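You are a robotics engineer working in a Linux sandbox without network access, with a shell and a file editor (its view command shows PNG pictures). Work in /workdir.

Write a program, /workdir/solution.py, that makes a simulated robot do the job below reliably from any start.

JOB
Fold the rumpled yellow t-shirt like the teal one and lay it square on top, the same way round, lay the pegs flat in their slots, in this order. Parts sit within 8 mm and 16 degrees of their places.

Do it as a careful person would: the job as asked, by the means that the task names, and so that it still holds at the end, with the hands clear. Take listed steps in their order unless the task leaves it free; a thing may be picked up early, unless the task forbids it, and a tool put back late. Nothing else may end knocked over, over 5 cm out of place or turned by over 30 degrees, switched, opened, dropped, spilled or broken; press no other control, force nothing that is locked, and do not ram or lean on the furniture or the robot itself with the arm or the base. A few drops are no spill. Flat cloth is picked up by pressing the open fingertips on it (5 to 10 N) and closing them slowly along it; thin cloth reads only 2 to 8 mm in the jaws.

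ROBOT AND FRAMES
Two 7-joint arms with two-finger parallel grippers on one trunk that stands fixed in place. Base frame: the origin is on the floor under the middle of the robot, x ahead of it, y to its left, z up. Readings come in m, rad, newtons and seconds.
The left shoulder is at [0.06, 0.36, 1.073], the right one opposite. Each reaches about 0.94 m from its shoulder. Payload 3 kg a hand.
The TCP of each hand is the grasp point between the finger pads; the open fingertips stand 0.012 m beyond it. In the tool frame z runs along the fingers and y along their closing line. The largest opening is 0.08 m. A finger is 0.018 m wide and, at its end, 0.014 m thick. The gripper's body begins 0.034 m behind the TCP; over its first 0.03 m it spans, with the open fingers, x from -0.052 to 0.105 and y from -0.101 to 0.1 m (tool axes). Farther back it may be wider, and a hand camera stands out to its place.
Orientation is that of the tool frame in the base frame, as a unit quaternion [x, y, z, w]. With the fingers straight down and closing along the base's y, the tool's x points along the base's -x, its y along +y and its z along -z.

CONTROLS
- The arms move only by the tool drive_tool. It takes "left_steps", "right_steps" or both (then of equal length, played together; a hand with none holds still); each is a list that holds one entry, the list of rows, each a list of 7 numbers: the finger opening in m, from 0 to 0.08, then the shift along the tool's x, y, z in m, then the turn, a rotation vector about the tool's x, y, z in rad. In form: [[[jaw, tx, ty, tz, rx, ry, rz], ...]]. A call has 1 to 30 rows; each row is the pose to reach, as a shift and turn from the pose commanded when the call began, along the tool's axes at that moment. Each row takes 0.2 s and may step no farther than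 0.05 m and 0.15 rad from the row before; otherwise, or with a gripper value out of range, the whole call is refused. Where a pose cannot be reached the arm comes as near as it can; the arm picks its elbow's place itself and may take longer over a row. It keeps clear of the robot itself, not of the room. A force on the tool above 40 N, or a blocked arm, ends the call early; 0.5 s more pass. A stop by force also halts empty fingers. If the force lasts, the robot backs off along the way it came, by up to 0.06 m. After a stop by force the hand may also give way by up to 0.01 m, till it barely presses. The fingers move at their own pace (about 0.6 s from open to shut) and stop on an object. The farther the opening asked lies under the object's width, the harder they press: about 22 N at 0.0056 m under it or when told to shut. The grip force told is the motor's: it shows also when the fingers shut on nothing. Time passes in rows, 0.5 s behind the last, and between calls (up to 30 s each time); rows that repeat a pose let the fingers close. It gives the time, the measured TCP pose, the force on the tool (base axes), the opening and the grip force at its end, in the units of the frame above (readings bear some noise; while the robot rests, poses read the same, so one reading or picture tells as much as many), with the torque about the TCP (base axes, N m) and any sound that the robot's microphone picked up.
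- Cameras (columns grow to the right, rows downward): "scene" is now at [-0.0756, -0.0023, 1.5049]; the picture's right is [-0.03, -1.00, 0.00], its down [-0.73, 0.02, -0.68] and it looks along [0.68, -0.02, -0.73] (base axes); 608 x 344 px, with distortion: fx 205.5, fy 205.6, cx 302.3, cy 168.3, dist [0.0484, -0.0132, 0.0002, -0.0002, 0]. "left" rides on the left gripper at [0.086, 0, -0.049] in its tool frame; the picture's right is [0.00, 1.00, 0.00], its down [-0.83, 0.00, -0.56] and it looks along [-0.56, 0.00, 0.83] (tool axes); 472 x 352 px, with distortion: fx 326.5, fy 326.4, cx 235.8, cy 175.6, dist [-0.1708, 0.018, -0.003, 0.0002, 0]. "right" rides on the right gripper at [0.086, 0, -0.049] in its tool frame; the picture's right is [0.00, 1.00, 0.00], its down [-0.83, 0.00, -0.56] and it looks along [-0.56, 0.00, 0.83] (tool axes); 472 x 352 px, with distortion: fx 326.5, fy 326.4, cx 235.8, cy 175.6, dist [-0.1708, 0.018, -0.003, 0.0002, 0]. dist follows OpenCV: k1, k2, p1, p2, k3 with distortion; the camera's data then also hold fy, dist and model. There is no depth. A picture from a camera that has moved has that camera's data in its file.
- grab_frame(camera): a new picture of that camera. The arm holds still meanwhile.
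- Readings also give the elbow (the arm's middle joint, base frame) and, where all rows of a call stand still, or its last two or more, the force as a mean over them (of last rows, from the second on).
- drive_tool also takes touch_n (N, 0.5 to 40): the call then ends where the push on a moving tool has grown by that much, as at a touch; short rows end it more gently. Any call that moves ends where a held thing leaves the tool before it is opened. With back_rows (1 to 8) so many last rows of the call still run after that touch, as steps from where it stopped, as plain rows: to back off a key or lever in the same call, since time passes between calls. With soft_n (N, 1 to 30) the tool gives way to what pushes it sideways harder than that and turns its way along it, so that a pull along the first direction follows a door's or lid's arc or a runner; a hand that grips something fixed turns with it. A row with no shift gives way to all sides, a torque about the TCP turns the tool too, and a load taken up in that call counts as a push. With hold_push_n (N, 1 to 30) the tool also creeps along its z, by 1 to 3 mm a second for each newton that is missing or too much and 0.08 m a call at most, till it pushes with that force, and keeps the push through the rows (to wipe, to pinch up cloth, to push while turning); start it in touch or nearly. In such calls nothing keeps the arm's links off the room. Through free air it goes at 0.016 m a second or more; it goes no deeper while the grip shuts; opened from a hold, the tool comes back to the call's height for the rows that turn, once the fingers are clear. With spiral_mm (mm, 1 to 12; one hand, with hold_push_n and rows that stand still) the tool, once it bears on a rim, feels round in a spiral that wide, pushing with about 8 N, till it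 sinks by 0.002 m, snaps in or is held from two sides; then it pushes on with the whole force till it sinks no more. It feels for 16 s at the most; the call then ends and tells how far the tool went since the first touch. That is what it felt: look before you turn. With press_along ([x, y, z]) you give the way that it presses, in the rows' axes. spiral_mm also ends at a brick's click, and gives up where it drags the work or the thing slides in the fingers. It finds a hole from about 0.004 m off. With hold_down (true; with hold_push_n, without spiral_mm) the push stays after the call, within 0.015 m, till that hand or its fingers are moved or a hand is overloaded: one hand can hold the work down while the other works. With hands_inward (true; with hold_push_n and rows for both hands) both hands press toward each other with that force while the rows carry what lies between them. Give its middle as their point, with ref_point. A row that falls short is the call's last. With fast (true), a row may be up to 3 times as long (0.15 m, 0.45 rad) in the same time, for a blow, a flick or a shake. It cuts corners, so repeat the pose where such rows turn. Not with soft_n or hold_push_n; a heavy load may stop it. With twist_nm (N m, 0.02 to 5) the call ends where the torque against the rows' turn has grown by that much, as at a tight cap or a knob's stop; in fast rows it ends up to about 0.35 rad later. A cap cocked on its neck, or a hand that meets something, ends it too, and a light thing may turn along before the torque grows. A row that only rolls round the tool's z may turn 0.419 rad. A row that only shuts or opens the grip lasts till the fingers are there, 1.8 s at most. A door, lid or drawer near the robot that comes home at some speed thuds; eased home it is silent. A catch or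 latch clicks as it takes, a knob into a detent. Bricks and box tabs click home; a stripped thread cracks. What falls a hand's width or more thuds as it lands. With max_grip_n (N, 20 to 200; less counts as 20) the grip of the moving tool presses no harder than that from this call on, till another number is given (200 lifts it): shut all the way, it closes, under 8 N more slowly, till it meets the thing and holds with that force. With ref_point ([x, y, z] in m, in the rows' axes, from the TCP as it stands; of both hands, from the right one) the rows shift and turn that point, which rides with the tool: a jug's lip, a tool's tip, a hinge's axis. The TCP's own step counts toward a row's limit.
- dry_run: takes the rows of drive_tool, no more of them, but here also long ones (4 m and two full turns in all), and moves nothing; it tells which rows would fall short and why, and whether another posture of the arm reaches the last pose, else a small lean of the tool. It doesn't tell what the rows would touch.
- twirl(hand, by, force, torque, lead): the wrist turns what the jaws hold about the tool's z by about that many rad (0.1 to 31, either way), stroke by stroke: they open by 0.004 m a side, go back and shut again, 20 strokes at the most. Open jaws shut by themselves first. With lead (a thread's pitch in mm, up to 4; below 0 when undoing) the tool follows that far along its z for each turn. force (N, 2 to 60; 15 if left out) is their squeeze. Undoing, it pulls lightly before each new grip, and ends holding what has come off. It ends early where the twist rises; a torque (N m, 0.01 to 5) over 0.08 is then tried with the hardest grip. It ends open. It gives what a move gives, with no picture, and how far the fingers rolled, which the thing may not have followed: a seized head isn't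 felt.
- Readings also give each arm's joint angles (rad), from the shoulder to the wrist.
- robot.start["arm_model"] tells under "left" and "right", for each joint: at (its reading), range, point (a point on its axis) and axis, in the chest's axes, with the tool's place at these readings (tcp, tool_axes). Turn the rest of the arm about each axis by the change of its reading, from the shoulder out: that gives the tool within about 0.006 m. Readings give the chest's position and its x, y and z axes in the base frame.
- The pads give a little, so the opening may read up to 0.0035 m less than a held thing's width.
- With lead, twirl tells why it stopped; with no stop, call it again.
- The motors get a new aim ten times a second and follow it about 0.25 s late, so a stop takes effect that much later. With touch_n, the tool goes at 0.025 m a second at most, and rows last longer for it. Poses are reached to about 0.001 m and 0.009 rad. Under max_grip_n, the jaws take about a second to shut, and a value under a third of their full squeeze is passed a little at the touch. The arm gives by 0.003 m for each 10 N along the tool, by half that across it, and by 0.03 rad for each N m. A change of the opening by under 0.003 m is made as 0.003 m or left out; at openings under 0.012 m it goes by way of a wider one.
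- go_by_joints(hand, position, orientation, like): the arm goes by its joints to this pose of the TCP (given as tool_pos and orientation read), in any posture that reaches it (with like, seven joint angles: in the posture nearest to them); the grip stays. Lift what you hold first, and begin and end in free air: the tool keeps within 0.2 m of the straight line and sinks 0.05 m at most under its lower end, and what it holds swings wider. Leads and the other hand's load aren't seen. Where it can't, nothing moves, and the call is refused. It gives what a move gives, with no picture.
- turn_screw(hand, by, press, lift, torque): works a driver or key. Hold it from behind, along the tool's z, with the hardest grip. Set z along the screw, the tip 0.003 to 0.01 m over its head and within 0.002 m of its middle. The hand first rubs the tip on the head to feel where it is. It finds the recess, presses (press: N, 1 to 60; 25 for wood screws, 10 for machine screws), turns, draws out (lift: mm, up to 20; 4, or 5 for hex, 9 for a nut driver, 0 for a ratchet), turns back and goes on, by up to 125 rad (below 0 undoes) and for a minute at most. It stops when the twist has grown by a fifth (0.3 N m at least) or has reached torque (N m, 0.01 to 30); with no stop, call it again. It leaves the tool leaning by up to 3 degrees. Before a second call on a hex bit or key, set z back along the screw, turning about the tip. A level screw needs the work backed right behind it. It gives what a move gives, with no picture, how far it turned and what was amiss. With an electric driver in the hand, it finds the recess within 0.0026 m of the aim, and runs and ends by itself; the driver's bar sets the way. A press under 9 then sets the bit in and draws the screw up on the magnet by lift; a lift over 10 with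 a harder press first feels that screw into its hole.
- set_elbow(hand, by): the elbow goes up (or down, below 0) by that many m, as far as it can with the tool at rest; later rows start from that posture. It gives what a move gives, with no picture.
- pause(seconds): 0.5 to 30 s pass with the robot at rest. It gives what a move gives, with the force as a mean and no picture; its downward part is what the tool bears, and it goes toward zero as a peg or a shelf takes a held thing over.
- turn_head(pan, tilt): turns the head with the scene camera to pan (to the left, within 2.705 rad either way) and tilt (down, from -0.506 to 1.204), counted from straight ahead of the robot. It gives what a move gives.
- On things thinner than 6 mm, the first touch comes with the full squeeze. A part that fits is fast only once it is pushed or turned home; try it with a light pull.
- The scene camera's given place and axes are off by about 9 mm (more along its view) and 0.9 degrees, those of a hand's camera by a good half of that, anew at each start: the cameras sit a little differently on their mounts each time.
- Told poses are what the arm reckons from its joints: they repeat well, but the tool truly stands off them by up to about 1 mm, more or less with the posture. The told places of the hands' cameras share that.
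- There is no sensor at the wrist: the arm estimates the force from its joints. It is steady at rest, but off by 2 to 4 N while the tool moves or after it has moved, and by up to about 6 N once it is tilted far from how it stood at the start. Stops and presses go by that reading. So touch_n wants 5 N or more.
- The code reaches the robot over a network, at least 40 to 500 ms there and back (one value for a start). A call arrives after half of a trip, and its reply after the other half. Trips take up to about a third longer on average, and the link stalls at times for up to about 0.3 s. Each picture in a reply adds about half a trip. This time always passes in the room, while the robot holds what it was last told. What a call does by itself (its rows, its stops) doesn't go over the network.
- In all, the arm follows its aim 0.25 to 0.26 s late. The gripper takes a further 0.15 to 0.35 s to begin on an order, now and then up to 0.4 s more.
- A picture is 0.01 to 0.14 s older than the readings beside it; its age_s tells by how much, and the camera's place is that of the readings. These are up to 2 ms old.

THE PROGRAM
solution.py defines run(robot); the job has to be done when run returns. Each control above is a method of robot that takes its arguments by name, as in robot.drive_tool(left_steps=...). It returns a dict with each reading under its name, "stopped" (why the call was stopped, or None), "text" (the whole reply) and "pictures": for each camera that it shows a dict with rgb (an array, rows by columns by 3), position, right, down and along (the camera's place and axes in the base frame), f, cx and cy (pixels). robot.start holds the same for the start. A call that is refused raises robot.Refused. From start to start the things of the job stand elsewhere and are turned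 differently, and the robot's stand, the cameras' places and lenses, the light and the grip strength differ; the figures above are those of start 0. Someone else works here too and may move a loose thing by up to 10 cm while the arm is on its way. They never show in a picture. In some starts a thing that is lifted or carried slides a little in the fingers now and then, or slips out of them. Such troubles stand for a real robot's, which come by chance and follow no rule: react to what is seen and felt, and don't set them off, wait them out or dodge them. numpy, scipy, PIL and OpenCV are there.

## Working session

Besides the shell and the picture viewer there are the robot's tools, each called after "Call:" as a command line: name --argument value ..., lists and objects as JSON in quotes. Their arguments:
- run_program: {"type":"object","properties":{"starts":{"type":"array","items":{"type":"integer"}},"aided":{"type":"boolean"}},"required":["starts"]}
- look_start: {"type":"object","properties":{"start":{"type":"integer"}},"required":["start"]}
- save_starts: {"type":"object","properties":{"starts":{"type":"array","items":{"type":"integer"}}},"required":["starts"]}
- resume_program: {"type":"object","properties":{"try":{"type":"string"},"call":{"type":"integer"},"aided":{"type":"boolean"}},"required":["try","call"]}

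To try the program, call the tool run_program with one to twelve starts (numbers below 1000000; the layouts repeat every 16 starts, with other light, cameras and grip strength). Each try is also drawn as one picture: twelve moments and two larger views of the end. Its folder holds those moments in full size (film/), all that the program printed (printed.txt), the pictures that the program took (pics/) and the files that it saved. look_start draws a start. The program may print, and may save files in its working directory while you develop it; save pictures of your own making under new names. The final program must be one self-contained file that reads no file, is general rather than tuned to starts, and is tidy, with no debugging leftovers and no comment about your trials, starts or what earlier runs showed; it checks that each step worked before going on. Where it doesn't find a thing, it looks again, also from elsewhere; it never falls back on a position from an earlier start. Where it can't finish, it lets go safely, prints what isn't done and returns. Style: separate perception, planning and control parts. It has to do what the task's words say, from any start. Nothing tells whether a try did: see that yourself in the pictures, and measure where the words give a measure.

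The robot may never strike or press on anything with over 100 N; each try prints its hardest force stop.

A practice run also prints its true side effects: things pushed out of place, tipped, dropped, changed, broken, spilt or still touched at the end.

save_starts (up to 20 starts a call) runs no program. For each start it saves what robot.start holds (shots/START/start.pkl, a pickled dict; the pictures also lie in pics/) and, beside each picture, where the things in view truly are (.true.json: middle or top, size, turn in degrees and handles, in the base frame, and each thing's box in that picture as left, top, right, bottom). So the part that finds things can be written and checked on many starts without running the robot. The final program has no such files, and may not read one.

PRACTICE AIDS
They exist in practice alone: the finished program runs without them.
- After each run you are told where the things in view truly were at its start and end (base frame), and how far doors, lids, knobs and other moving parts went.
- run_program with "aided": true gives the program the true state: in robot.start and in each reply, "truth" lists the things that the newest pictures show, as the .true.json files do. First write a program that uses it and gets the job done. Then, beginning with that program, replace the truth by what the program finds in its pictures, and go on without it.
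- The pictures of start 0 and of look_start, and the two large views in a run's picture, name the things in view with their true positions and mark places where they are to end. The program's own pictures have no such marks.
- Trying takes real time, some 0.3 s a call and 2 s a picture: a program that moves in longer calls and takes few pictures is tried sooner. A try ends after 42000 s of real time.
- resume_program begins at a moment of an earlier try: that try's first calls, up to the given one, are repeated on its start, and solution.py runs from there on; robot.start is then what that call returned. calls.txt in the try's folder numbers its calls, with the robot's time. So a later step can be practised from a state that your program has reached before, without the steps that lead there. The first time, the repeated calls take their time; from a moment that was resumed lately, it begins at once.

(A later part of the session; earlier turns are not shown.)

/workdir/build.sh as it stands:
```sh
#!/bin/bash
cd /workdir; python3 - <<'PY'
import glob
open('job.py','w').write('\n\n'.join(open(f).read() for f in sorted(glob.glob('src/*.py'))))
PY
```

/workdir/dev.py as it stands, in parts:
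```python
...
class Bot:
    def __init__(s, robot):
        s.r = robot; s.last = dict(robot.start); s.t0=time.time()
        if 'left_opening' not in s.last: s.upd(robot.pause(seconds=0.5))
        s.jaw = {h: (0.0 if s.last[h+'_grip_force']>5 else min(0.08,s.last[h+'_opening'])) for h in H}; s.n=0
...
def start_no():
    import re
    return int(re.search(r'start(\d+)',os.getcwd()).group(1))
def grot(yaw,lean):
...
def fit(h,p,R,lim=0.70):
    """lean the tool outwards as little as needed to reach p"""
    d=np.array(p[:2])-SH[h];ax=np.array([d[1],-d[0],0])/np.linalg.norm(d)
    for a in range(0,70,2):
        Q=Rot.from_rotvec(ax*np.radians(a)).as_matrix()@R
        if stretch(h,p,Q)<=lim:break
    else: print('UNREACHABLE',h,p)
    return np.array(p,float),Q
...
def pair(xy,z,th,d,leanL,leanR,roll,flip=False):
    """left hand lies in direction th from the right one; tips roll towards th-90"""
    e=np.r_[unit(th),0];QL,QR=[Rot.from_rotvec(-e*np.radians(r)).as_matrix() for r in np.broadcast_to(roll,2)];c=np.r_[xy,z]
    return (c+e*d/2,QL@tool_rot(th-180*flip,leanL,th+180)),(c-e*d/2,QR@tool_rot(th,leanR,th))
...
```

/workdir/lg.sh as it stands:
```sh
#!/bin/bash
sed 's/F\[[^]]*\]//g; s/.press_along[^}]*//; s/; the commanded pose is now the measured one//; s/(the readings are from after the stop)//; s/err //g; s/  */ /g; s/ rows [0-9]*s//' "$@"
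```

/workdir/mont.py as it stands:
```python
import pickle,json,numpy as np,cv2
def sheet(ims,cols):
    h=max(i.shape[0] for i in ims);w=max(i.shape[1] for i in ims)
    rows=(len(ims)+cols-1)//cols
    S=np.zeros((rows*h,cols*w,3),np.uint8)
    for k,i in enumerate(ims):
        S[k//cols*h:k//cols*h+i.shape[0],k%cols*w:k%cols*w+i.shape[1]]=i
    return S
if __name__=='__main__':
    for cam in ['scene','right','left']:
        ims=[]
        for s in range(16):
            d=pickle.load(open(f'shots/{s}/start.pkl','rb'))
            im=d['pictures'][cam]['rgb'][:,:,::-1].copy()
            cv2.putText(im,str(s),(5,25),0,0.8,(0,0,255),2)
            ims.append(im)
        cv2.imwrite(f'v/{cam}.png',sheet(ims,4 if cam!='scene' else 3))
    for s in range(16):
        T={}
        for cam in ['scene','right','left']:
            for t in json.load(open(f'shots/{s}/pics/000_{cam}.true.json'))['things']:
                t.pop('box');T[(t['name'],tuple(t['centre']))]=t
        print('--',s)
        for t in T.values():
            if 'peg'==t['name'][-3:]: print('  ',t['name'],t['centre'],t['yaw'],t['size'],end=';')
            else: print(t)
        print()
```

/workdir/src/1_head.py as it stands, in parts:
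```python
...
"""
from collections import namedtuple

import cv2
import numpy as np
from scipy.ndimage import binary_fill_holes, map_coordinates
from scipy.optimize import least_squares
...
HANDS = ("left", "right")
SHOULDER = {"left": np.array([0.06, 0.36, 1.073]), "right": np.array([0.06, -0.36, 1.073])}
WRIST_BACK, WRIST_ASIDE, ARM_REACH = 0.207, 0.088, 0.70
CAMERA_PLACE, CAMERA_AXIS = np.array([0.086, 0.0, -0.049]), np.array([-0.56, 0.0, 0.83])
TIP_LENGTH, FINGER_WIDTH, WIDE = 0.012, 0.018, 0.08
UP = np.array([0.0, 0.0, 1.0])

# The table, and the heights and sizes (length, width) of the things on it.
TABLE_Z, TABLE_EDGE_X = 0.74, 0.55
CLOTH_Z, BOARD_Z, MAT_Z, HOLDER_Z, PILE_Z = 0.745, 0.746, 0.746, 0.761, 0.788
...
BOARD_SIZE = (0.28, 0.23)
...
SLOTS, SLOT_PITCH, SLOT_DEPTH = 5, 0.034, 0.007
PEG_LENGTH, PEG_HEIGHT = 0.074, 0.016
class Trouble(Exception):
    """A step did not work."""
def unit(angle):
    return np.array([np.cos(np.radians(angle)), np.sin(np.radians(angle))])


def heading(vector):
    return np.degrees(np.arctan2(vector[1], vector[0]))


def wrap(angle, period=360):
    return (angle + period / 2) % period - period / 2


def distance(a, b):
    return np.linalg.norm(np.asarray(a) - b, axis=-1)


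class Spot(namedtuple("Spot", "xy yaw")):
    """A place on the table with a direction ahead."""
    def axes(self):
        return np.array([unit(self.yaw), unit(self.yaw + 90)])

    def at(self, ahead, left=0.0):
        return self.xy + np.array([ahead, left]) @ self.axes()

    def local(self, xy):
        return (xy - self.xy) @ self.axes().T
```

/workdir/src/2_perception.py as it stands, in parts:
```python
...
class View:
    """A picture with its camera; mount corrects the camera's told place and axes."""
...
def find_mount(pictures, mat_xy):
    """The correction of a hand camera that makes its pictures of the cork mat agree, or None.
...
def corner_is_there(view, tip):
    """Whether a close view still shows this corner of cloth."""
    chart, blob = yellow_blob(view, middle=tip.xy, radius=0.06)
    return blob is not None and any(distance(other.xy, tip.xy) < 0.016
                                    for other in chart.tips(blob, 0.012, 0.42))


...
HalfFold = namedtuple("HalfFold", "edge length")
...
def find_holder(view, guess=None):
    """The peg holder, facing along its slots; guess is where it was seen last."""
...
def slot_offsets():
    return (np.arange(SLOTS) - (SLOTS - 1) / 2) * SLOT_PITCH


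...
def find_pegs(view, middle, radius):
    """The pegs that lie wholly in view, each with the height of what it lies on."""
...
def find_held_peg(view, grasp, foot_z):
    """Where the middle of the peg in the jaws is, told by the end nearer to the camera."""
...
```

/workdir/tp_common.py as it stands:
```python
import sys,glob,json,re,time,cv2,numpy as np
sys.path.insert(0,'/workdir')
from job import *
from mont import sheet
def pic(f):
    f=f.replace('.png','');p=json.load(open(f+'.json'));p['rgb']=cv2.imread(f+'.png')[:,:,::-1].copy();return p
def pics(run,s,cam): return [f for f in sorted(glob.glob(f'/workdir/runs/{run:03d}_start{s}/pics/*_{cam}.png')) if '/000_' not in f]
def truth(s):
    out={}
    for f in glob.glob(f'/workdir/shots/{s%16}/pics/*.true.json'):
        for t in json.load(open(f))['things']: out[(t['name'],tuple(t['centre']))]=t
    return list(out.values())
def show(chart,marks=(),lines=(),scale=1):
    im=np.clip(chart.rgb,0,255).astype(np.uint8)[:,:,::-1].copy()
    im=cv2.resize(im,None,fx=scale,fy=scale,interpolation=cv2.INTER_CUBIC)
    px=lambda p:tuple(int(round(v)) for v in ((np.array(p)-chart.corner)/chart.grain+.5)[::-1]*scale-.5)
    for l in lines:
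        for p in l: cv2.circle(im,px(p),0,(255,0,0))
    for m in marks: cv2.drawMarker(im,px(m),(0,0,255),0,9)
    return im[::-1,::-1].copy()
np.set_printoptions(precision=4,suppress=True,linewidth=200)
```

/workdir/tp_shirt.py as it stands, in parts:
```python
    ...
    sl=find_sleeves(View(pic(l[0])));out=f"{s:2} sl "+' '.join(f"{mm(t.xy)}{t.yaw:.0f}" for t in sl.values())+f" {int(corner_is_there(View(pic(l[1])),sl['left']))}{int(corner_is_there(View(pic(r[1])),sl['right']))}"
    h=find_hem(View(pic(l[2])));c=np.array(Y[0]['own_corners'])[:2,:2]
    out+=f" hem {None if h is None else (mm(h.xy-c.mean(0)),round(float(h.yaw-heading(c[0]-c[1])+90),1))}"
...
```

```bash
cd /workdir && cat > src/3_planning.py <<'E'
# ------------------------------------------------------------------ planning

SIDES = {"left": 1, "right": -1}
SLEEVE_BITE = 0.021
FOLD_LINE, FOLD_SPAN = 0.207, 0.28
HOLD_LINE, HOLD_MARGIN, HOLD_SPAN = 0.095, 0.018, 0.152
LEFT_DROP, LEFT_SLACK = 0.010, 0.008
WORK_SPOT = Spot(np.array([0.71, -0.215]), -6.0)
PEG_GRIP, PEG_OPENING = 0.008, 0.036


class Pose(namedtuple("Pose", "place axes")):
    """A hand's grasp point and its axes."""

    def shifted(self, x, y, z):
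        return Pose(self.place + [x, y, z], self.axes)

    def raised(self, height):
        return self.shifted(0, 0, height)

    def withdrawn(self, length):
        return Pose(self.place - length * self.axes[:, 2], self.axes)


def pose_at(xy, z, yaw=0.0, lean=0.0, roll=0.0):
    """A hand that points down, with its camera on the side away from yaw.

    Its fingers lean ahead, towards yaw, and roll to the right of that.
    """
    turn = Rotation.from_euler("ZXY", [yaw, -roll, 180 - lean], degrees=True)
    return Pose(np.array([*xy, z]), turn.as_matrix())


def tips_at(xy, z, yaw, lean):
    """A hand whose fingertips come down to the height z."""
    lower_edge = FINGER_WIDTH / 2 * abs(np.sin(np.radians(lean)))
    return pose_at(xy, z + lower_edge, yaw, lean).withdrawn(TIP_LENGTH)


def aimed_at(xy, z, yaw, lean, away):
    """A hand whose camera looks at a point from this far away."""
    target = pose_at(xy, z, yaw, lean)
    return Pose(target.place - target.axes @ (CAMERA_AXIS * away + CAMERA_PLACE), target.axes)


def stretch(hand, pose):
    """How far the arm must reach from its shoulder to its wrist."""
    wrist = pose.withdrawn(WRIST_BACK).place - SHOULDER[hand]
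    along = wrist @ pose.axes[:, 2]
    return np.hypot(along, np.sqrt(max(wrist @ wrist - along ** 2, 0)) - WRIST_ASIDE)


def within_reach(hand, pose):
    """The pose, leant away from the shoulder as little as the arm's length allows."""
    axis = np.append(unit(heading(pose.place - SHOULDER[hand]) - 90), 0)
    options = {lean: Pose(pose.place, Rotation.from_rotvec(axis * lean, degrees=True).as_matrix() @ pose.axes)
               for lean in range(0, 46, 2)}
    return options[min(options, key=lambda lean: max(stretch(hand, options[lean]), ARM_REACH) + 0.0004 * lean)]


def both_hands(line, z, span, left, right, drop=0.0):
    """Both hands on a line that points from the right hand to the left one.

    left and right give each hand's yaw from that line, its lean and its roll;
    the left hand is lower by drop.
    """
    return {hand: within_reach(hand, pose_at(line.at(SIDES[hand] * span / 2), z - lower, line.yaw + yaw, *tilt))
            for hand, (yaw, *tilt), lower in (("left", left, drop), ("right", right, 0))}


def rows_between(start, goal, step, turn=0.13):
    """The number of rows that a move needs."""
    angle = Rotation.from_matrix(start.axes.T @ goal.axes).magnitude()
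    return int(max(distance(start.place, goal.place) / step, angle / turn, 0.01) - 0.001) + 1


def between(start, goal, share):
    turn = Rotation.from_matrix(start.axes.T @ goal.axes).as_rotvec() * share
    return Pose(start.place + (goal.place - start.place) * share,
                start.axes @ Rotation.from_rotvec(turn).as_matrix())


def in_small_steps(start, path, step):
    """A path of poses for one or both hands, filled in so that each step fits in one row."""
    rows = []
    for goal in path:
        count = max(rows_between(start[hand], goal[hand], step) for hand in goal)
        rows += [{hand: between(start[hand], goal[hand], k / count) for hand in goal}
                 for k in range(1, count + 1)]
        start = goal
    return rows


REST = {"left": pose_at((0.66, 0.27), 1.02, 0, -15), "right": pose_at((0.62, -0.45), 1.08, 0, -15)}
MAT_VIEWS = [REST["left"], pose_at((0.62, 0.19), 1.08, 15, -15), pose_at((0.72, 0.24), 1.06, 0, -5)]
HEAP_VIEWS = [pose_at((0.63, -0.04), 1.04, -15, -10), pose_at((0.60, 0.02), 1.12, -20, -10)]
OPEN_VIEWS = [pose_at((0.54, -0.02), 1.12, 0, -10), pose_at((0.58, -0.05), 1.14, 0, -12)]
HALF_VIEWS = [pose_at((0.60, 0.05), 1.08, 0, -15), pose_at((0.62, 0.01), 1.04, 0, -18)]
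PILE_VIEWS = [pose_at((0.56, -0.12), 1.10, -8, -12), pose_at((0.56, -0.08), 1.14, -15, -8)]
HOME_VIEWS = [REST["right"], pose_at((0.64, -0.40), 1.14, 0, -15), pose_at((0.66, -0.50), 1.12, 0, -12)]


def calibration_views(mat_xy):
    return [aimed_at(mat_xy, MAT_Z, 0, -15, 0.36), aimed_at(mat_xy, MAT_Z, -45, 10, 0.15),
            aimed_at(mat_xy, MAT_Z, 45, 10, 0.15), aimed_at(mat_xy - [0, 0.12], MAT_Z, 45, 10, 0.36)]


def sleeve_grips(sleeves):
    grips = {}
    for hand, tip in sleeves.items():
        xy = tip.at(SLEEVE_BITE)
        grips[hand] = within_reach(hand, tips_at(xy, TABLE_Z, heading(xy - SHOULDER[hand][:2]), 18))
    return grips


def spreading_path(grips):
    """Lift the shirt clear by its sleeves, open it and draw it face up over the table's edge."""
    path = [{hand: grip.shifted(-0.04, 0.03 * SIDES[hand], 0.095) for hand, grip in grips.items()}]
    for x, z, span, toe, lean in [(0.58, 1.15, 0.36, 25, 15), (0.48, 1.12, 0.43, 25, 10),
                                  (0.50, 0.98, 0.43, 25, 10), (0.66, 0.86, 0.43, 15, 10),
                                  (0.87, 0.80, 0.42, 5, 25)]:
        line = Spot(np.array([x, -0.06]), 90)
        path.append(both_hands(line, z, span, (-90 - toe, lean), (-90 + toe, lean)))
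    return path


def halving_grips(hem):
    """A pinch near each side of the shirt, half way up."""
    return both_hands(Spot(hem.at(FOLD_LINE), hem.yaw + 90), TABLE_Z + 0.015, FOLD_SPAN, (0, 0), (0, 0))


def halving_paths(hem):
    """Lift the shirt so that it hangs in half and give it a quarter turn; then lay it front up."""
    def stage(xy, z, yaw, left, right):
        return both_hands(Spot(np.array(xy), yaw), z, FOLD_SPAN - 0.003, (0, *left), (0, *right))

    lift = [stage(hem.at(FOLD_LINE - 0.02), 0.90, hem.yaw + 90, (0, 0), (0, 0)),
            stage((0.70, -0.05), 1.08, 90, (0, 0), (0, 0)),
            stage((0.68, -0.05), 1.08, 45, (0, 0), (10, 0)),
            stage((0.683, -0.07), 1.04, 0, (10, 15), (18, 15))]
    lay = [stage((0.683, -0.075), 0.96, 0, (10, 20), (15, 20)),
           stage((0.683, 0.04), 0.84, 0, (10, 15), (15, 25)),
           stage((0.683, 0.15), 0.775, 0, (10, 10), (15, 25))]
    return lift, lay


def holding_grips(fold, lift=0.0):
    """Two pinches through both halves, along the line of the far side fold."""
    line = Spot(fold.edge.at(HOLD_MARGIN + HOLD_SPAN / 2, HOLD_LINE), fold.edge.yaw + 180)
    return both_hands(line, TABLE_Z + 0.019 + lift, HOLD_SPAN, (180, 10), (0, 4))


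def piling_paths(fold, pile):
    """Carry the hanging shirt over the pile; then lower it, first to the right and back again.

    Going right lays the free side face down along the pile's left edge, and
    coming back turns the front over it, while the held side folds under.
    """
    def stage(xy, z, yaw, roll, drop=LEFT_DROP):
        return both_hands(Spot(np.array(xy), yaw), z, HOLD_SPAN, (180, 14, roll), (0, 0), drop)

    def over(left, height, roll, turn=0):
        ahead = HOLD_MARGIN + HOLD_SPAN / 2 - fold.length / 2
        skew = np.degrees(LEFT_SLACK / HOLD_SPAN) * roll / 50
        return stage(pile.at(ahead, left + LEFT_SLACK / 2), PILE_Z + height, pile.yaw + 180 - turn - skew, roll)

    carry = [holding_grips(fold._replace(edge=Spot(fold.edge.at(0, -0.03), fold.edge.yaw)), 0.16),
             stage((0.72, 0.05), 1.13, 100, 0, 0), stage((0.71, -0.01), 1.17, 135, 25, 0),
             over(0.15, 0.372, 50, 25)]
    out = [over(0.0875, 0.287, 55, 8), over(0.0275, 0.227, 50), over(-0.1325, 0.177, 45),
           over(-0.0925, 0.182, 45)]
    back = [over(-0.0325, 0.162, 45), over(0.0275, 0.117, 45), over(0.062, 0.067, 40), over(0.073, 0.036, 40)]
    return carry, out, back


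def board_course(start, goal, side):
    """The spots that the board passes, and its bend at each, when pushed to its left (side 1) or right.

    The fingers slide along its edge, so it only moves square to that edge and
    has to be steered like a cart.
    """
    share, shift = np.linspace(0, 1, 21), goal.xy - start.xy

    def course(swing):
        yaws = start.yaw + wrap(goal.yaw - start.yaw, 180) * share + swing * np.sin(np.pi * share)
        return yaws, cumulative_trapezoid(unit(yaws + 90 * side).T, share, axis=0, initial=0)

    yaws, way = min(map(course, np.arange(-45, 45, 0.25)),
                    key=lambda option: abs(wrap(heading(option[1][-1]) - heading(shift))))
    length = np.linalg.norm(shift) / np.linalg.norm(way[-1])
    bends = np.gradient(np.radians(yaws), share * length)
    return [(Spot(start.xy + length * xy, yaw), bend) for xy, yaw, bend in zip(way, yaws, bends)]


def pushing_paths(start, goal, side):
    """How the open right hand comes to the board's long edge, pushes it to the goal, and leaves."""
    def behind(spot, bend, gap=0.0, height=0.0):
        edge = Spot(spot.xy, spot.yaw + 90 * side)
        aside = np.clip(-PUSH_LEVER * bend, -0.07, 0.07)
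        xy = edge.at(-(BOARD_SIZE[1] + FINGER_WIDTH) / 2 - gap, aside)
        return tips_at(xy, TABLE_Z + 0.0015 + height, edge.yaw - 180 * side, -8 if side > 0 else -28)

    course = board_course(start, goal, side)
    first, last = course[0], course[-1]
    come = [behind(*first, -0.06, 0.16), behind(*first, 0.018, 0.075), behind(*first, 0.018, 0.015)]
    push = [behind(*first, 0.016)] + [behind(*stage) for stage in course]
    return come, push, [behind(*last, 0.015), behind(*last, 0.03, 0.15)]


PUSH_LEVER = 0.006


def peg_lean(slot):
    """The least lean of the left hand at which it reaches the slot."""
    for lean in (10, 13, 16, 19):
        if stretch("left", tips_at(slot.xy, HOLDER_Z, slot.yaw, lean)) < ARM_REACH + 0.005:
            return lean
    raise Trouble("a slot is out of reach")


def peg_pose(spot, floor, lean):
    """The left hand round a peg that lies on this floor."""
    return tips_at(spot.xy, floor + PEG_GRIP, spot.yaw, lean)


def slot_spots(holder):
    """The slots from left to right."""
    return [Spot(holder.at(0, left), holder.yaw) for left in slot_offsets()[::-1]]


def is_seated(peg, slot, tolerance):
    return distance(peg.spot.xy, slot.xy) < tolerance and abs(wrap(peg.spot.yaw - slot.yaw, 180)) < 8
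E
cat > src/4_control.py <<'E'
# ------------------------------------------------------------------- control

class Arms:
    """Drives the hands and their cameras; raises Trouble where a move does not arrive."""

    def __init__(self, robot):
        self.robot, self.readings = robot, dict(robot.start)
        self.jaws = dict.fromkeys(HANDS, WIDE)
        self.mounts = dict.fromkeys(HANDS, np.zeros(6))

    def pose(self, hand):
        turn = Rotation.from_quat(self.readings[hand + "_orientation"])
        return Pose(np.array(self.readings[hand + "_tool_pos"]), turn.as_matrix())

    def opening(self, hand):
        return self.readings[hand + "_opening"]

    def play(self, rows, shares=None, **options):
        """One call; each row has a pose for each hand, and shares scale the openings row by row."""
        steps = {}
        for hand in rows[0]:
            now = self.pose(hand)
            steps[hand + "_steps"] = [[
                [self.jaws[hand] * share, *(now.axes.T @ (row[hand].place - now.place)),
                 *Rotation.from_matrix(now.axes.T @ row[hand].axes).as_rotvec()]
                for row, share in zip(rows, shares or [1] * len(rows))]]
        self.readings.update(self.robot.drive_tool(**steps, **options))

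    def follow(self, path, step=0.045, **options):
        """Go through a list of poses by hand."""
        while path:
            rows = in_small_steps({hand: self.pose(hand) for hand in path[0]}, path, step)
            rows, path = rows[:23], rows[23:]
            self.play(rows, **options)
            if self.readings["stopped"]:
                raise Trouble(f"a move was stopped ({self.readings['stopped']})")
            for hand, goal in rows[-1].items():
                if distance(self.pose(hand).place, goal.place) > 0.02:
                    raise Trouble(f"the {hand} hand did not arrive")

    def move(self, hand, *poses, **options):
        self.follow([{hand: pose} for pose in poses], **options)

    def feel_down(self, hand, pose):
        """Go to a pose slowly; tells whether the hand came there without touching anything."""
        self.play(in_small_steps({hand: self.pose(hand)}, [{hand: pose}], 0.01), touch_n=7)
        return distance(self.pose(hand).place, pose.place) < 0.003

    def grip(self, **openings):
        self.jaws.update(openings)
        self.play([{hand: self.pose(hand) for hand in openings}])

    def hover(self, grips, opening):
        self.jaws.update(dict.fromkeys(grips, opening))
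        self.follow([{hand: grip.raised(0.06) for hand, grip in grips.items()}])

    def pinch(self, grips, least):
        """From a hover, press the open fingertips on the cloth and close them along it."""
        self.follow([{hand: grip.raised(height) for hand, grip in grips.items()} for height in (0.012, 0.003)])
        self.play([{hand: self.pose(hand) for hand in grips}] * 3, [1, 0.5, 0], hold_push_n=7)
        self.jaws.update(dict.fromkeys(grips, 0.0))
        return all(self.opening(hand) >= least for hand in grips)

    def carry(self, path, step=0.045):
        """Follow a path with cloth in both hands."""
        self.follow(path, step)
        if min(map(self.opening, HANDS)) < EMPTY:
            raise Trouble("the shirt slipped out of a hand")

    def picture(self, hand, pose=None):
        self.move(hand, *[pose or self.pose(hand)] * 3)
        return self.robot.grab_frame(camera=hand)["pictures"][hand]

    def look(self, hand, pose=None):
        return View(self.picture(hand, pose), self.mounts[hand])

    def search(self, hand, poses, what, find, *hints):
        """Look from one pose after the other until find gives something."""
        for pose in poses:
            found = find(self.look(hand, within_reach(hand, pose)), *hints)
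            if found is not None:
                return found
        raise Trouble(f"cannot see {what}")

    def rest(self, hand):
        """Bring an empty hand back from anywhere, with the arm in the posture it began in."""
        goal = REST[hand]
        self.readings.update(self.robot.go_by_joints(
            hand=hand, position=goal.place.tolist(), like=self.robot.start[hand + "_joint angles"],
            orientation=Rotation.from_matrix(goal.axes).as_quat().tolist()))

    def let_go(self):
        """Lower whatever the hands hold over the table, open them and clear them away."""
        held = {hand: self.pose(hand) for hand in HANDS if self.jaws[hand] == 0}
        if held:
            inward = max(0, TABLE_EDGE_X + 0.1 - np.mean([pose.place[0] for pose in held.values()]))
            down = max(0, min(pose.place[2] for pose in held.values()) - PILE_Z - 0.05)
            with suppress(Trouble):
                self.follow([{hand: within_reach(hand, pose.shifted(inward, 0, z)) for hand, pose in held.items()}
                             for z in (0, -down)], 0.03)
            self.grip(**dict.fromkeys(held, 0.03))
        poses = {hand: self.pose(hand) for hand in HANDS}
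        with suppress(Trouble):
            self.follow([{hand: pose.raised(max(0, 0.96 - pose.place[2])) for hand, pose in poses.items()}])
        self.grip(left=WIDE, right=WIDE)
        for hand in sorted(HANDS, key=lambda hand: poses[hand].place[0]):
            with suppress(self.robot.Refused):
                self.rest(hand)
E
cat > src/5_job.py <<'E'
# ----------------------------------------------------------------------- job

def calibrate(arms):
    """Find how the left camera really sits on its hand."""
    arms.follow([REST])
    holder = arms.search("left", MAT_VIEWS, "the peg holder", find_holder)
    for back in (0.15, 0.12):
        mat_xy = holder.at(-back)
        mount = find_mount([arms.picture("left", pose) for pose in calibration_views(mat_xy)], mat_xy)
        if mount is not None:
            arms.mounts["left"] = mount
            return


def spread_shirt(arms):
    """Lay the shirt out face up, by its sleeves; returns its hem."""
    sleeves = arms.search("left", HEAP_VIEWS, "the sleeves", find_sleeves)
    grips = sleeve_grips(sleeves)
    arms.jaws.update(left=0.035, right=0.035)
    arms.follow([{hand: grip.shifted(-0.05, 0.02 * SIDES[hand], 0.16) for hand, grip in grips.items()}])
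    if not all(corner_is_there(arms.look(hand), sleeves[hand]) for hand in HANDS):
        raise Trouble("the sleeves are not where they were")
    arms.hover(grips, 0.035)
    if not arms.pinch(grips, EMPTY):
        raise Trouble("a sleeve was missed")
    arms.carry(spreading_path(grips))
    arms.grip(left=0.04, right=0.04)
    arms.jaws["left"] = WIDE
    arms.follow([{hand: arms.pose(hand).shifted(-0.04, 0, 0.12) for hand in HANDS},
                 {"left": OPEN_VIEWS[0], "right": pose_at((0.60, -0.38), 1.0)}])
    return arms.search("left", OPEN_VIEWS, "the shirt lying open", find_hem)


def halve_shirt(arms, hem):
    """Fold the open shirt in half, with its collar to the right."""
    grips = halving_grips(hem)
    arms.hover(grips, 0.04)
    if not arms.pinch(grips, EMPTY):
        raise Trouble("a side of the shirt was missed")
    lift, lay = halving_paths(hem)
    arms.carry(lift)
    arms.carry(lay, 0.03)
    arms.grip(left=0.03, right=0.03)
    arms.follow([{hand: arms.pose(hand).shifted(0, 0.015, 0.08) for hand in HANDS}])
    arms.jaws.update(left=WIDE, right=WIDE)
    arms.move("right", Pose(np.array([0.50, 0.0, 0.88]), arms.pose("right").axes),
              pose_at((0.55, -0.2), 1.0, 0, -15), REST["right"])
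    return arms.search("left", HALF_VIEWS, "the shirt folded in half", find_half_fold)


def fold_in_half(arms):
    for tries_left in (2, 1, 0):
        try:
            return halve_shirt(arms, spread_shirt(arms))
        except Trouble:
            if not tries_left:
                raise
            arms.let_go()


def slide_board(arms, board, goal):
    """Push the board by its edge, with the pile on it."""
    come, push, leave = pushing_paths(board, goal, 1 if goal.xy[1] > board.xy[1] else -1)
    arms.move("right", *come)
    arms.move("right", *push, step=0.016)
    arms.move("right", *leave)


def take_by_hold_line(arms):
    """Pinch the halved shirt through both halves; returns it as it lay."""
    for opening in (0.07, 0.08, 0.08):
        fold = arms.search("left", HALF_VIEWS, "the shirt folded in half", find_half_fold)
        grips = holding_grips(fold)
        arms.move("left", pose_at((0.70, 0.16), 0.95, -20))
        arms.follow([{"left": pose_at((0.74, 0.16), 0.92, -50), "right": pose_at((0.70, -0.12), 0.95, 45)}])
        arms.hover(grips, opening)
        if arms.pinch(grips, BOTH_HALVES):
            return fold
        arms.grip(left=opening, right=opening)
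        arms.follow([holding_grips(fold, 0.1)])
        arms.move("right", pose_at((0.70, -0.2), 0.98, 45), REST["right"])
    raise Trouble("cannot pinch both halves of the shirt")


def lay_on_pile(arms):
    """Fold the sides of the halved shirt under while laying it on the teal one."""
    arms.move("right", pose_at((0.60, -0.48), 1.0))
    teal = arms.search("left", PILE_VIEWS, "the teal shirt", find_teal, WORK_SPOT.xy)
    fold = take_by_hold_line(arms)
    carry, out, back = piling_paths(fold, teal.spot)
    arms.carry(carry)
    arms.carry(out, 0.035)
    arms.carry(back, 0.03)
    arms.grip(left=0.025, right=0.025)
    arms.follow([{"left": arms.pose("left").withdrawn(0.06), "right": arms.pose("right").shifted(0, 0.01, 0.06)}])
    arms.jaws.update(left=WIDE, right=WIDE)
    arms.move("left", pose_at((0.54, 0.10), 1.0))
    arms.move("right", pose_at((0.70, -0.25), 1.0, 100), pose_at((0.60, -0.48), 1.0, 45))
    return arms.search("left", PILE_VIEWS, "the folded shirt", find_folded_yellow, teal.spot.xy)


def fold_shirt(arms):
    fold_in_half(arms)
    home = arms.search("right", HOME_VIEWS, "the pile", find_board, Spot(np.array([0.75, -0.47]), 0.0))
    try:
        slide_board(arms, home, WORK_SPOT)
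        lay_on_pile(arms)
    except Trouble:
        arms.let_go()
        raise
    finally:
        board = arms.search("left", PILE_VIEWS, "the pile", find_board, WORK_SPOT)
        arms.move("left", REST["left"])
        slide_board(arms, board, home)
        arms.search("right", HOME_VIEWS, "the pile", find_board, home)


def take_peg(arms, peg, lean):
    """Pick up a peg, aiming anew from just above it."""
    arms.jaws["left"] = PEG_OPENING
    for _ in range(3):
        seen = peg.spot
        view = arms.look("left", peg_pose(seen, peg.floor, lean).raised(0.05))
        peg = min(find_pegs(view, seen.xy, 0.07), key=lambda peg: distance(peg.spot.xy, seen.xy), default=None)
        if peg is None:
            raise Trouble("a peg is no longer where it was")
        if distance(peg.spot.xy, seen.xy) < 0.01:
            break
    grasp = peg_pose(peg.spot, peg.floor, lean)
    arms.move("left", grasp.raised(0.05), grasp.raised(0.015))
    if not arms.feel_down("left", grasp):
        raise Trouble("the fingers met something beside a peg")
    arms.grip(left=0.0)
    if abs(arms.opening("left") - PEG_HEIGHT) > 0.005:
        raise Trouble("a peg was missed")
    arms.grasped = find_held_peg(arms.look("left"), peg.spot, peg.floor), peg.spot
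    arms.move("left", grasp.raised(0.035))


def seat_peg(arms, holder, number, lean):
    """Lay the held peg in a slot, aiming anew from just above it."""
    slot = slot_spots(holder)[number]
    arms.move("left", peg_pose(slot, HOLDER_Z + 0.02, lean))
    view = arms.look("left", peg_pose(slot, HOLDER_Z + 0.005, lean))
    held, holder = find_held_peg(view, slot, HOLDER_Z + 0.005), find_holder(view, holder)
    if held is None or holder is None or arms.opening("left") < PEG_HEIGHT / 2:
        raise Trouble("a peg or its slot is lost")
    aim = slot_spots(holder)[number]
    ahead = slot.local(held)[0] - arms.grasped[1].local(arms.grasped[0])[0]
    seat = peg_pose(Spot(aim.at(-ahead), aim.yaw), HOLDER_Z - SLOT_DEPTH + 0.0008, lean)
    arms.move("left", seat.raised(SLOT_DEPTH + 0.003))
    arms.feel_down("left", seat)
    arms.grip(left=arms.opening("left") + 0.007)
    arms.move("left", seat.raised(0.02), seat.raised(0.05))


def survey_pegs(view):
    """The holder, the numbers of its empty slots and the loose pegs from left to right, or None."""
    holder = find_holder(view)
    if holder is None:
        return None
    pegs, slots = find_pegs(view, holder.at(-0.1), 0.3), slot_spots(holder)
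    empty = [k for k, slot in enumerate(slots) if not any(is_seated(peg, slot, 0.008) for peg in pegs)]
    loose = [peg for peg in pegs if not any(is_seated(peg, slot, 0.008) for slot in slots)]
    return None if empty and not loose else (holder, empty, sorted(loose, key=lambda peg: -peg.spot.xy[1]))


def lay_pegs(arms):
    for _ in range(3 * SLOTS):
        holder, empty, loose = arms.search("left", MAT_VIEWS, "the pegs and their holder", survey_pegs)
        if not empty:
            return
        lean = peg_lean(slot_spots(holder)[empty[0]])
        try:
            take_peg(arms, loose[0], lean)
            seat_peg(arms, holder, empty[0], lean)
        except Trouble:
            arms.grip(left=PEG_OPENING)
            arms.move("left", arms.pose("left").raised(0.05))
    raise Trouble("not all pegs lie in their slots")


def run(robot):
    arms = Arms(robot)
    for name, step in (("checking the camera", calibrate), ("folding the shirt", fold_shirt),
                       ("laying the pegs in their slots", lay_pegs)):
        try:
            step(arms)
        except (Trouble, robot.Refused) as trouble:
            print(f"Not done: {name}: {trouble}.")
            arms.let_go()
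E
python3 - <<'E'
import re
p='/workdir/src/1_head.py';s=open(p).read()
s=s.replace("from collections import namedtuple\n","from collections import namedtuple\nfrom contextlib import suppress\n")
s=s.replace("from scipy.ndimage","from scipy.integrate import cumulative_trapezoid\nfrom scipy.ndimage")
s=s.replace("UP = np.array([0.0, 0.0, 1.0])\n","EMPTY, BOTH_HALVES = 0.0008, 0.0045\n")
open(p,'w').write(s)
p='/workdir/src/2_perception.py';s=open(p).read()
s=s.replace("distance(other.xy, tip.xy) < 0.016","distance(other.xy, tip.xy) < 0.028")
open(p,'w').write(s)
E
./build.sh; cat > tp_plan.py <<'E'
from tp_common import *
import dev
def rep(name,path):
    for w in path:
        print(name,*[f"{h[0]} {np.round(p.place,3)} st{stretch(h,p):.3f} z{np.round(p.axes[:,2],2)}" for h,p in w.items()])
hem=Spot(np.array([0.58,-0.063]),0.)
a,b=halving_paths(hem)
l,r=dev.pair((0.683,-0.07),1.04,0,.277,-10,18,15);print(np.abs(a[-1]['left'].axes-dev.fit('left',*l)[1]).max(),np.abs(a[-1]['right'].axes-dev.fit('right',*r)[1]).max())
fold=HalfFold(Spot(np.array([0.685,0.153]),-90.),0.23)
rep('hold',[holding_grips(fold)])
for p in piling_paths(fold,WORK_SPOT): rep('pile',p)
for n,V,h in [('mat',MAT_VIEWS+calibration_views(np.array([.71,.29])),'left'),('heap',HEAP_VIEWS,'left'),('open',OPEN_VIEWS,'left'),('half',HALF_VIEWS,'left'),('pile',PILE_VIEWS,'left'),('home',HOME_VIEWS,'right')]:
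    print(n,[round(stretch(h,p),3) for p in V])
for x,y,psi in [(0.771,-0.485,-18),(0.777,-0.442,2),(0.753,-0.458,18)]:
    for a,b,side in[(Spot(np.array([x,y]),psi),WORK_SPOT,1),(WORK_SPOT,Spot(np.array([x,y]),psi),-1)]:
        c=board_course(a,b,side);P=sum(pushing_paths(a,b,side),[])
        print(c[-1][0],[round(s.yaw) for s,k in c[::4]],[round(k,1) for s,k in c[::5]],round(max(stretch('right',p) for p in P),3),round(min(p.place[0] for p in P),3))
E
python3 tp_plan.py; python3 tp_shirt.py 2>&1 | grep -i -c false
```

```text
2.220446049250313e-16 2.220446049250313e-16
hold l [0.78  0.135 0.759] st0.666 z[-0.   -0.17 -0.98] r [ 0.78  -0.017  0.759] st0.699 z[ 0.06  0.1  -0.99]
pile l [0.75  0.135 0.919] st0.629 z[-0.   -0.17 -0.98] r [ 0.75  -0.017  0.919] st0.678 z[ 0.    0.07 -1.  ]
pile l [0.707 0.125 1.13 ] st0.628 z[ 0.04 -0.24 -0.97] r [ 0.733 -0.025  1.13 ] st0.699 z[ 0.06  0.03 -1.  ]
pile l [0.656 0.044 1.17 ] st0.632 z[-0.12 -0.46 -0.88] r [ 0.764 -0.064  1.17 ] st0.694 z[ 0.19  0.08 -0.98]
pile l [ 0.642 -0.017  1.15 ] st0.609 z[-0.22 -0.75 -0.62] r [ 0.768 -0.102  1.16 ] st0.696 z[ 0.13  0.05 -0.99]
pile l [ 0.626 -0.099  1.065] st0.561 z[-0.01 -0.83 -0.56] r [ 0.771 -0.144  1.075] st0.688 z[-0.  0. -1.]
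pile l [ 0.617 -0.17   1.005] st0.575 z[ 0.12 -0.77 -0.62] r [ 0.767 -0.193  1.015] st0.656 z[-0.  0. -1.]
pile l [ 0.601 -0.329  0.955] st0.677 z[ 0.14 -0.71 -0.69] r [ 0.751 -0.352  0.965] st0.611 z[-0.  0. -1.]
pile l [ 0.605 -0.289  0.96 ] st0.650 z[ 0.14 -0.71 -0.69] r [ 0.755 -0.312  0.97 ] st0.617 z[-0.  0. -1.]
pile l [ 0.611 -0.23   0.94 ] st0.613 z[ 0.14 -0.71 -0.69] r [ 0.761 -0.253  0.95 ] st0.627 z[-0.  0. -1.]
pile l [ 0.617 -0.17   0.895] st0.583 z[ 0.14 -0.71 -0.69] r [ 0.768 -0.193  0.905] st0.640 z[-0.  0. -1.]
pile l [ 0.621 -0.136  0.845] st0.576 z[ 0.15 -0.65 -0.74] r [ 0.771 -0.158  0.855] st0.651 z[-0.  0. -1.]
pile l [ 0.622 -0.125  0.814] st0.577 z[ 0.15 -0.65 -0.74] r [ 0.772 -0.147  0.824] st0.657 z[-0.  0. -1.]
mat [np.float64(0.599), np.float64(0.591), np.float64(0.634), np.float64(0.599), np.float64(0.534), np.float64(0.541), np.float64(0.53)]
heap [np.float64(0.67), np.float64(0.644)]
open [np.float64(0.613), np.float64(0.673)]
half [np.float64(0.626), np.float64(0.658)]
pile [np.float64(0.687), np.float64(0.668)]
home [np.float64(0.582), np.float64(0.621), np.float64(0.631)]
Spot(xy=array([ 0.7102, -0.215 ]), yaw=np.float64(-5.999999999999996)) [-18, 7, 24, 26, 14, -6] [np.float64(8.2), np.float64(6.0), np.float64(0.7), np.float64(-4.5), np.float64(-6.7)] 0.727 0.654
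Spot(xy=array([ 0.7708, -0.485 ]), yaw=np.float64(-17.999999999999996)) [-6, 14, 26, 24, 7, -18] [np.float64(6.7), np.float64(4.5), np.float64(-0.7), np.float64(-6.0), np.float64(-8.2)] 0.76 0.651
Spot(xy=array([ 0.71 , -0.215]), yaw=np.float64(-5.9999999999999964)) [2, 17, 26, 25, 13, -6] [np.float64(6.0), np.float64(4.1), np.float64(-0.6), np.float64(-5.3), np.float64(-7.2)] 0.723 0.651
Spot(xy=array([ 0.777, -0.442]), yaw=np.float64(2.0000000000000036)) [-6, 13, 25, 26, 17, 2] [np.float64(7.2), np.float64(5.3), np.float64(0.6), np.float64(-4.1), np.float64(-6.0)] 0.686 0.649
Spot(xy=array([ 0.7102, -0.215 ]), yaw=np.float64(-5.999999999999999)) [18, 17, 14, 10, 2, -6] [np.float64(-0.3), np.float64(-0.7), np.float64(-1.7), np.float64(-2.7), np.float64(-3.1)] 0.709 0.676
Spot(xy=array([ 0.7528, -0.458 ]), yaw=np.float64(18.0)) [-6, 2, 10, 14, 17, 18] [np.float64(3.1), np.float64(2.7), np.float64(1.7), np.float64(0.7), np.float64(0.3)] 0.688 0.68
0
```

```bash
cd /workdir && python3 - <<'E'
from tp_common import *
for xy in [(0.79,-0.203),(0.795,-0.2)]:
    print('half right',[round(stretch('right',pose_at(xy,0.755,90,l)),3) for l in (0,4,8,12,16)], within_reach('right',pose_at(xy,0.755,90,0)).axes[:,2])
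print('half left',[round(stretch('left',pose_at((0.785,0.075),0.755,90,-l)),3) for l in (0,4,8,12,16)],within_reach('left',pose_at((0.78,0.075),0.755,90,0)).axes[:,2])
for x in (0.77,0.78,0.79): print('hold right',x,[round(stretch('right',pose_at((x,-0.017),0.756,90,l)),3) for l in (0,4,8,12,16,20)])
E
for s in 0 1 2 3 4 5 6 7 8 9 10 11; do ./lg.sh runs/018_start$s/log.txt | grep hold_push | tail -2| cut -d'|' -f2,3 | sed 's/ e[-0-9.,]*//g' | tr '\n' '|'; echo; done
```

```text
half right [np.float64(0.668), np.float64(0.665), np.float64(0.663), np.float64(0.661), np.float64(0.66)] [ 0.  0. -1.]
half right [np.float64(0.673), np.float64(0.671), np.float64(0.669), np.float64(0.667), np.float64(0.665)] [ 0.  0. -1.]
half left [np.float64(0.7), np.float64(0.695), np.float64(0.691), np.float64(0.687), np.float64(0.684)] [ 0.  0. -1.]
hold right 0.77 [np.float64(0.709), np.float64(0.704), np.float64(0.698), np.float64(0.694), np.float64(0.69), np.float64(0.686)]
hold right 0.78 [np.float64(0.718), np.float64(0.712), np.float64(0.707), np.float64(0.703), np.float64(0.699), np.float64(0.695)]
hold right 0.79 [np.float64(0.727), np.float64(0.721), np.float64(0.716), np.float64(0.712), np.float64(0.708), np.float64(0.704)]
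 l [0.773 0.081 0.756] 1mm 0deg o0.0041 | r [ 0.782 -0.198 0.757] 2mm 0deg o0.0022| l [0.768 0.147 0.758] 5mm 0deg o0.0065 | r [ 0.772 -0.022 0.757] 5mm 0deg o0.0067|
 l [0.777 0.075 0.755] 1mm 0deg o0.0046 | r [ 0.79 -0.203 0.756] 2mm 0deg o0.0042| l [0.783 0.135 0.757] 5mm 0deg o0.008 | r [ 0.783 -0.031 0.756] 8mm 0deg o0.0059|
 l [0.779 0.078 0.754] 4mm 0deg o0.0041 | r [ 0.791 -0.204 0.756] 3mm 1deg o0.003| l [0.783 0.138 0.757] 6mm 0deg o0.0084 | r [ 0.785 -0.03 0.757] 4mm 0deg o0.0073|
 l [0.777 0.076 0.754] 4mm 0deg o0.0043 | r [ 0.783 -0.202 0.756] 2mm 1deg o0.0031| l [0.779 0.141 0.757] 5mm 0deg o0.0065 | r [ 0.777 -0.01 0.758] 4mm 0deg o0.0087|
 l [0.774 0.079 0.754] 3mm 0deg o0.0038 | r [ 0.787 -0.201 0.756] 2mm 1deg o0.0025| l [0.787 0.133 0.757] 5mm 0deg o0.0038 | r [ 0.786 -0.033 0.757] 4mm 0deg o0.0031|
 l [0.779 0.073 0.755] 3mm 0deg o0.0047 | r [ 0.791 -0.207 0.756] 2mm 1deg o0.0047| l [0.783 0.142 0.758] 5mm 1deg o0.0071 | r [ 0.788 -0.024 0.759] 5mm 1deg o0.0062|
 l [0.776 0.082 0.754] 5mm 0deg o0.0036 | r [ 0.784 -0.198 0.756] 2mm 0deg o0.0043| l [0.776 0.15 0.756] 6mm 0deg o0.0048 | r [ 0.785 -0.023 0.759] 4mm 0deg o0.007|
 l [0.776 0.078 0.755] 4mm 0deg o0.0046 | r [ 0.788 -0.201 0.756] 3mm 0deg o0.0035| l [0.777 0.149 0.757] 7mm 0deg o0.0075 | r [ 0.78 -0.028 0.757] 5mm 0deg o0.0043|
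 l [0.775 0.08 0.755] 3mm 0deg o0.0042 | r [ 0.786 -0.198 0.757] 3mm 1deg o0.0026| l [0.772 0.154 0.756] 6mm 0deg o0.0029 | r [ 0.781 -0.027 0.758] 5mm 1deg o0.0048|
 l [0.774 0.08 0.754] 4mm 0deg o0.0042 | r [ 0.786 -0.2 0.756] 2mm 0deg o0.0028| l [0.782 0.138 0.757] 6mm 0deg o0.008 | r [ 0.784 -0.027 0.757] 7mm 0deg o0.0084|
 l [0.78 0.08 0.755] 4mm 1deg o0.0046 | r [ 0.788 -0.198 0.756] 3mm 0deg o0.0023| l [0.785 0.146 0.757] 5mm 1deg o0.0072 | r [ 0.788 -0.023 0.758] 4mm 0deg o0.0034|
 l [0.779 0.076 0.755] 3mm 0deg o0.0042 | r [ 0.791 -0.202 0.756] 3mm 0deg o0.0026| l [0.78 0.153 0.756] 6mm 1deg o0.0048 | r [ 0.785 -0.028 0.757] 4mm 0deg o0.0038|
```

```bash
cd /workdir && python3 - <<'E'
p='src/3_planning.py';s=open(p).read()
s=s.replace("stage((0.68, -0.05), 1.08, 45","stage((0.675, -0.05), 1.08, 45").replace("(0.683, ","(HALF_X, ")
s=s.replace("FOLD_LINE, FOLD_SPAN = 0.207, 0.28","FOLD_LINE, FOLD_SPAN, HALF_X = 0.207, 0.28, 0.668")
s=s.replace("(180, 10), (0, 4))","(180, 8), (0, 8))").replace("(180, 14, roll), (0, 0), drop)","(180, LEFT_LEAN, roll), (0, RIGHT_LEAN), drop)")
s=s.replace("PEG_GRIP, PEG_OPENING = 0.008, 0.036","PEG_GRIP, PEG_OPENING = 0.008, 0.036\nLEFT_LEAN, RIGHT_LEAN = 12, 4\nPUSH_LEVER = 0.006").replace("\n\nPUSH_LEVER = 0.006\n\n\ndef peg_lean","\n\ndef peg_lean")
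old=s[s.index("    def behind(spot"):s.index("def peg_lean")]
new='''    def behind(spot, bend, gap=0.0):
        edge = Spot(spot.xy, spot.yaw + 90 * side)
        wanted = np.clip(-PUSH_LEVER * bend, -0.07, 0.07)
        options = [tips_at(edge.at(-(BOARD_SIZE[1] + FINGER_WIDTH) / 2 - gap, wanted + side * nearer),
                           TABLE_Z + 0.0015, edge.yaw - 180 * side, -8 if side > 0 else -28)
                   for nearer in np.arange(0, 0.1, 0.002)]
        return next((pose for pose in options if stretch("right", pose) < ARM_REACH + 0.008), options[-1])

    def above(stage, *steps):
        return [within_reach("right", behind(*stage, gap).raised(height)) for gap, height in steps]

    course = board_course(start, goal, side)
    come = above(course[0], (-0.06, 0.16), (0.018, 0.075), (0.018, 0.015))
    push = [behind(*course[0], 0.016)] + [behind(*stage) for stage in course]
    return come, push, above(course[-1], (0.015, 0.005), (0.03, 0.15))


'''
s=s.replace(old,new)
open(p,'w').write(s)
E
./build.sh; python3 tp_plan.py | tail -6 | sed 's/np.float64//g'
cat > spy.py <<'E'
"""dev: robot proxy that logs each call"""
import sys,os,re,time,traceback,numpy as np
from scipy.spatial.transform import Rotation as Rot
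def start_no(): return int(re.search(r'start(\d+)',os.getcwd()).group(1))
def r3(v): return '['+' '.join('%.3f'%x for x in v)+']'
class Spy:
    def __init__(s,robot):
        s.r=robot;s.Refused=robot.Refused;s.start=dict(robot.start);s.truth={};s.seen=[];s.n=0
        sys.stdout=open('log.txt','w',buffering=1)
        if 'left_opening' not in s.start: s.start.update(robot.pause(seconds=0.5))
    def where(s):
        return [f.name for f in traceback.extract_stack() if f.filename.endswith(('job.py','solution.py')) and f.name not in('play','follow','move','look','picture','<listcomp>','<genexpr>','run','work')][-2:]
    def show(s,rep,hands,extra):
        s.n+=1
        print(f"{s.n} t{rep['time_s']:.0f}",'>'.join(s.where()),extra,rep['stopped'] or '',*[f"|{h[0]} {r3(rep[h+'_tool_pos'])} o{rep[h+'_opening']:.4f} f{rep[h+'_wrist_force'][2]:.0f} e{rep[h+'_elbow'][1]:.2f}" for h in hands])
        odd=[l[:200] for l in rep['text'].split('\n') if l and not l.startswith(('left_','right_','time_s','chest','head','left joints','right joints','truth','Done','done'))]
        if odd: print('   !',odd)
    def drive_tool(s,**kw):
        rep=s.r.drive_tool(**kw);hands=[h for h in('left','right') if h+'_steps' in kw]
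        s.show(rep,hands,f"{len(kw[hands[0]+'_steps'][0])}r");return rep
    def go_by_joints(s,**kw):
        rep=s.r.go_by_joints(**kw);s.show(rep,[kw['hand']],'joints');return rep
    def pause(s,**kw): s.n+=1;return s.r.pause(**kw)
    def grab_frame(s,camera):
        rep=s.r.grab_frame(camera=camera);s.n+=1;s.seen=rep.get('truth') or []
        for t in s.seen: s.truth[t['name'].split(' t-')[0].replace('folded ','').split()[-1]]=t
        print(s.n,'pic',camera);return rep
def trace(mod,name,fn):
    f=getattr(mod,name)
    def g(*a,**k):
        out=f(*a,**k)
        try: print('  =',name,fn(out,*a))
        except Exception as e: print('  =',name,'?',repr(e))
        return out
    setattr(mod,name,g)
def sp(s): return None if s is None else r3(s.xy)+' %.1f'%s.yaw
def tr(t): return r3(t['centre'][:2])+' %.0f'%(t['yaw']+90)
def instrument(job,R):
    T=R.truth;import numpy as np
    trace(job,'find_mount',lambda m,*a:None if m is None else r3(m))
    trace(job,'find_sleeves',lambda s,*a:s and [sp(x) for x in s.values()])
    trace(job,'corner_is_there',lambda s,*a:s)
    trace(job,'find_hem',lambda s,*a:(sp(s),T and T['yellow']['own_corners'][:2]))
    trace(job,'find_half_fold',lambda s,*a:(s and (sp(s.edge),'%.3f'%s.length),T and [T['yellow'].get(k) for k in('own_corners','neck','top_z')]))
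    trace(job,'find_board',lambda s,*a:(sp(s),T and tr(T['board'])))
    trace(job,'find_teal',lambda s,*a:(s and (sp(s.spot),r3(s.size)),T and tr(T['teal'])))
    trace(job,'find_folded_yellow',lambda s,*a:(s and (sp(s.spot),r3(s.size)),T and T['yellow']))
    def pegs(c): 
        P=[t for t in R.seen if t['name']=='red peg'];t=min(P,key=lambda t:np.linalg.norm(t['centre'][:2]-c));return r3(t['centre']),t['yaw'],t.get('tilt')
    trace(job,'find_held_peg',lambda s,v,g,z:(None if s is None else r3(g.local(s)*1000),T and (r3(g.local(np.array(min([t for t in R.seen if t['name']=='red peg'],key=lambda t:np.linalg.norm(t['centre'][:2]-g.xy))['centre'][:2]))*1000),pegs(g.xy))))
    trace(job,'find_holder',lambda s,*a:(sp(s),T and tr(T['holder'])))
    trace(job,'survey_pegs',lambda s,*a:s and (s[1],[sp(p.spot) for p in s[2]]))
E
cat > solution.py <<'E'
import sys; sys.path.insert(0,'/workdir')
import job,spy,traceback,numpy as np
from job import *
def run(robot):
    R=spy.Spy(robot);spy.instrument(job,R)
    try: work(R)
    except Exception: print(traceback.format_exc())
def work(R):
    s=spy.start_no();arms=Arms(R)
    job.HOLD_SPAN=[0.152,0.144,0.136][s%3];print('span',job.HOLD_SPAN)
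    calibrate(arms)
    try:
        fold=HalfFold(Spot(np.array([0.672,0.153]),-90.),0.23)
        arms.move('left',HALF_VIEWS[0]);arms.move("right", pose_at((0.60, -0.48), 1.0))
        arms.look('left',PILE_VIEWS[0]);arms.move('left',HALF_VIEWS[0])
        arms.move("left", pose_at((0.70, 0.16), 0.95, -20))
        arms.follow([{"left": pose_at((0.74, 0.16), 0.92, -50), "right": pose_at((0.70, -0.12), 0.95, 45)}])
        arms.hover(holding_grips(fold,0.04),0.07)
        arms.follow([holding_grips(fold,0.05)]*2)
        arms.grip(left=0.0,right=0.0)
        for w in sum(piling_paths(fold,WORK_SPOT),[]):
            w={h:p.raised(max(0,0.885-w['right'].place[2])) for h,p in w.items()}
            arms.follow([w,w]);print('   err',[round(distance(arms.pose(h).place,w[h].place)*1000) for h in HANDS])
        if s%3==0:
            arms.grip(left=0.025, right=0.025)
            arms.follow([{"left": arms.pose("left").withdrawn(0.06), "right": arms.pose("right").shifted(0, 0.01, 0.06)}])
            arms.jaws.update(left=WIDE, right=WIDE)
            arms.move("left", pose_at((0.54, 0.10), 1.0))
            arms.move("right", pose_at((0.70, -0.25), 1.0, 100), pose_at((0.60, -0.48), 1.0, 45))
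            arms.look('left',PILE_VIEWS[0]);arms.move('left',REST['left'])
        else: arms.let_go()
    except Trouble as t:
        print(t);arms.let_go()
    job.lay_pegs(arms)
    holder=job.find_holder(arms.look('left',MAT_VIEWS[0]))
    for lean,d in[(12,0.2),(-30,0.2),(-10,0.17)]: arms.look('left',within_reach('left',aimed_at(holder.xy,0.77,holder.yaw,lean,d)))
    print([(t['centre'],t['yaw'],t.get('tilt')) for t in R.seen if 'peg' in t['name']])
E
```

```text
Spot(xy=array([ 0.7102, -0.215 ]), yaw=(-5.999999999999996)) [-18, 7, 24, 26, 14, -6] [(8.2), (6.0), (0.7), (-4.5), (-6.7)] 0.708 0.654
Spot(xy=array([ 0.7708, -0.485 ]), yaw=(-17.999999999999996)) [-6, 14, 26, 24, 7, -18] [(6.7), (4.5), (-0.7), (-6.0), (-8.2)] 0.708 0.651
Spot(xy=array([ 0.71 , -0.215]), yaw=(-5.9999999999999964)) [2, 17, 26, 25, 13, -6] [(6.0), (4.1), (-0.6), (-5.3), (-7.2)] 0.708 0.651
Spot(xy=array([ 0.777, -0.442]), yaw=(2.0000000000000036)) [-6, 13, 25, 26, 17, 2] [(7.2), (5.3), (0.6), (-4.1), (-6.0)] 0.685 0.649
Spot(xy=array([ 0.7102, -0.215 ]), yaw=(-5.999999999999999)) [18, 17, 14, 10, 2, -6] [(-0.3), (-0.7), (-1.7), (-2.7), (-3.1)] 0.707 0.676
Spot(xy=array([ 0.7528, -0.458 ]), yaw=(18.0)) [-6, 2, 10, 14, 17, 18] [(3.1), (2.7), (1.7), (0.7), (0.3)] 0.688 0.68
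```

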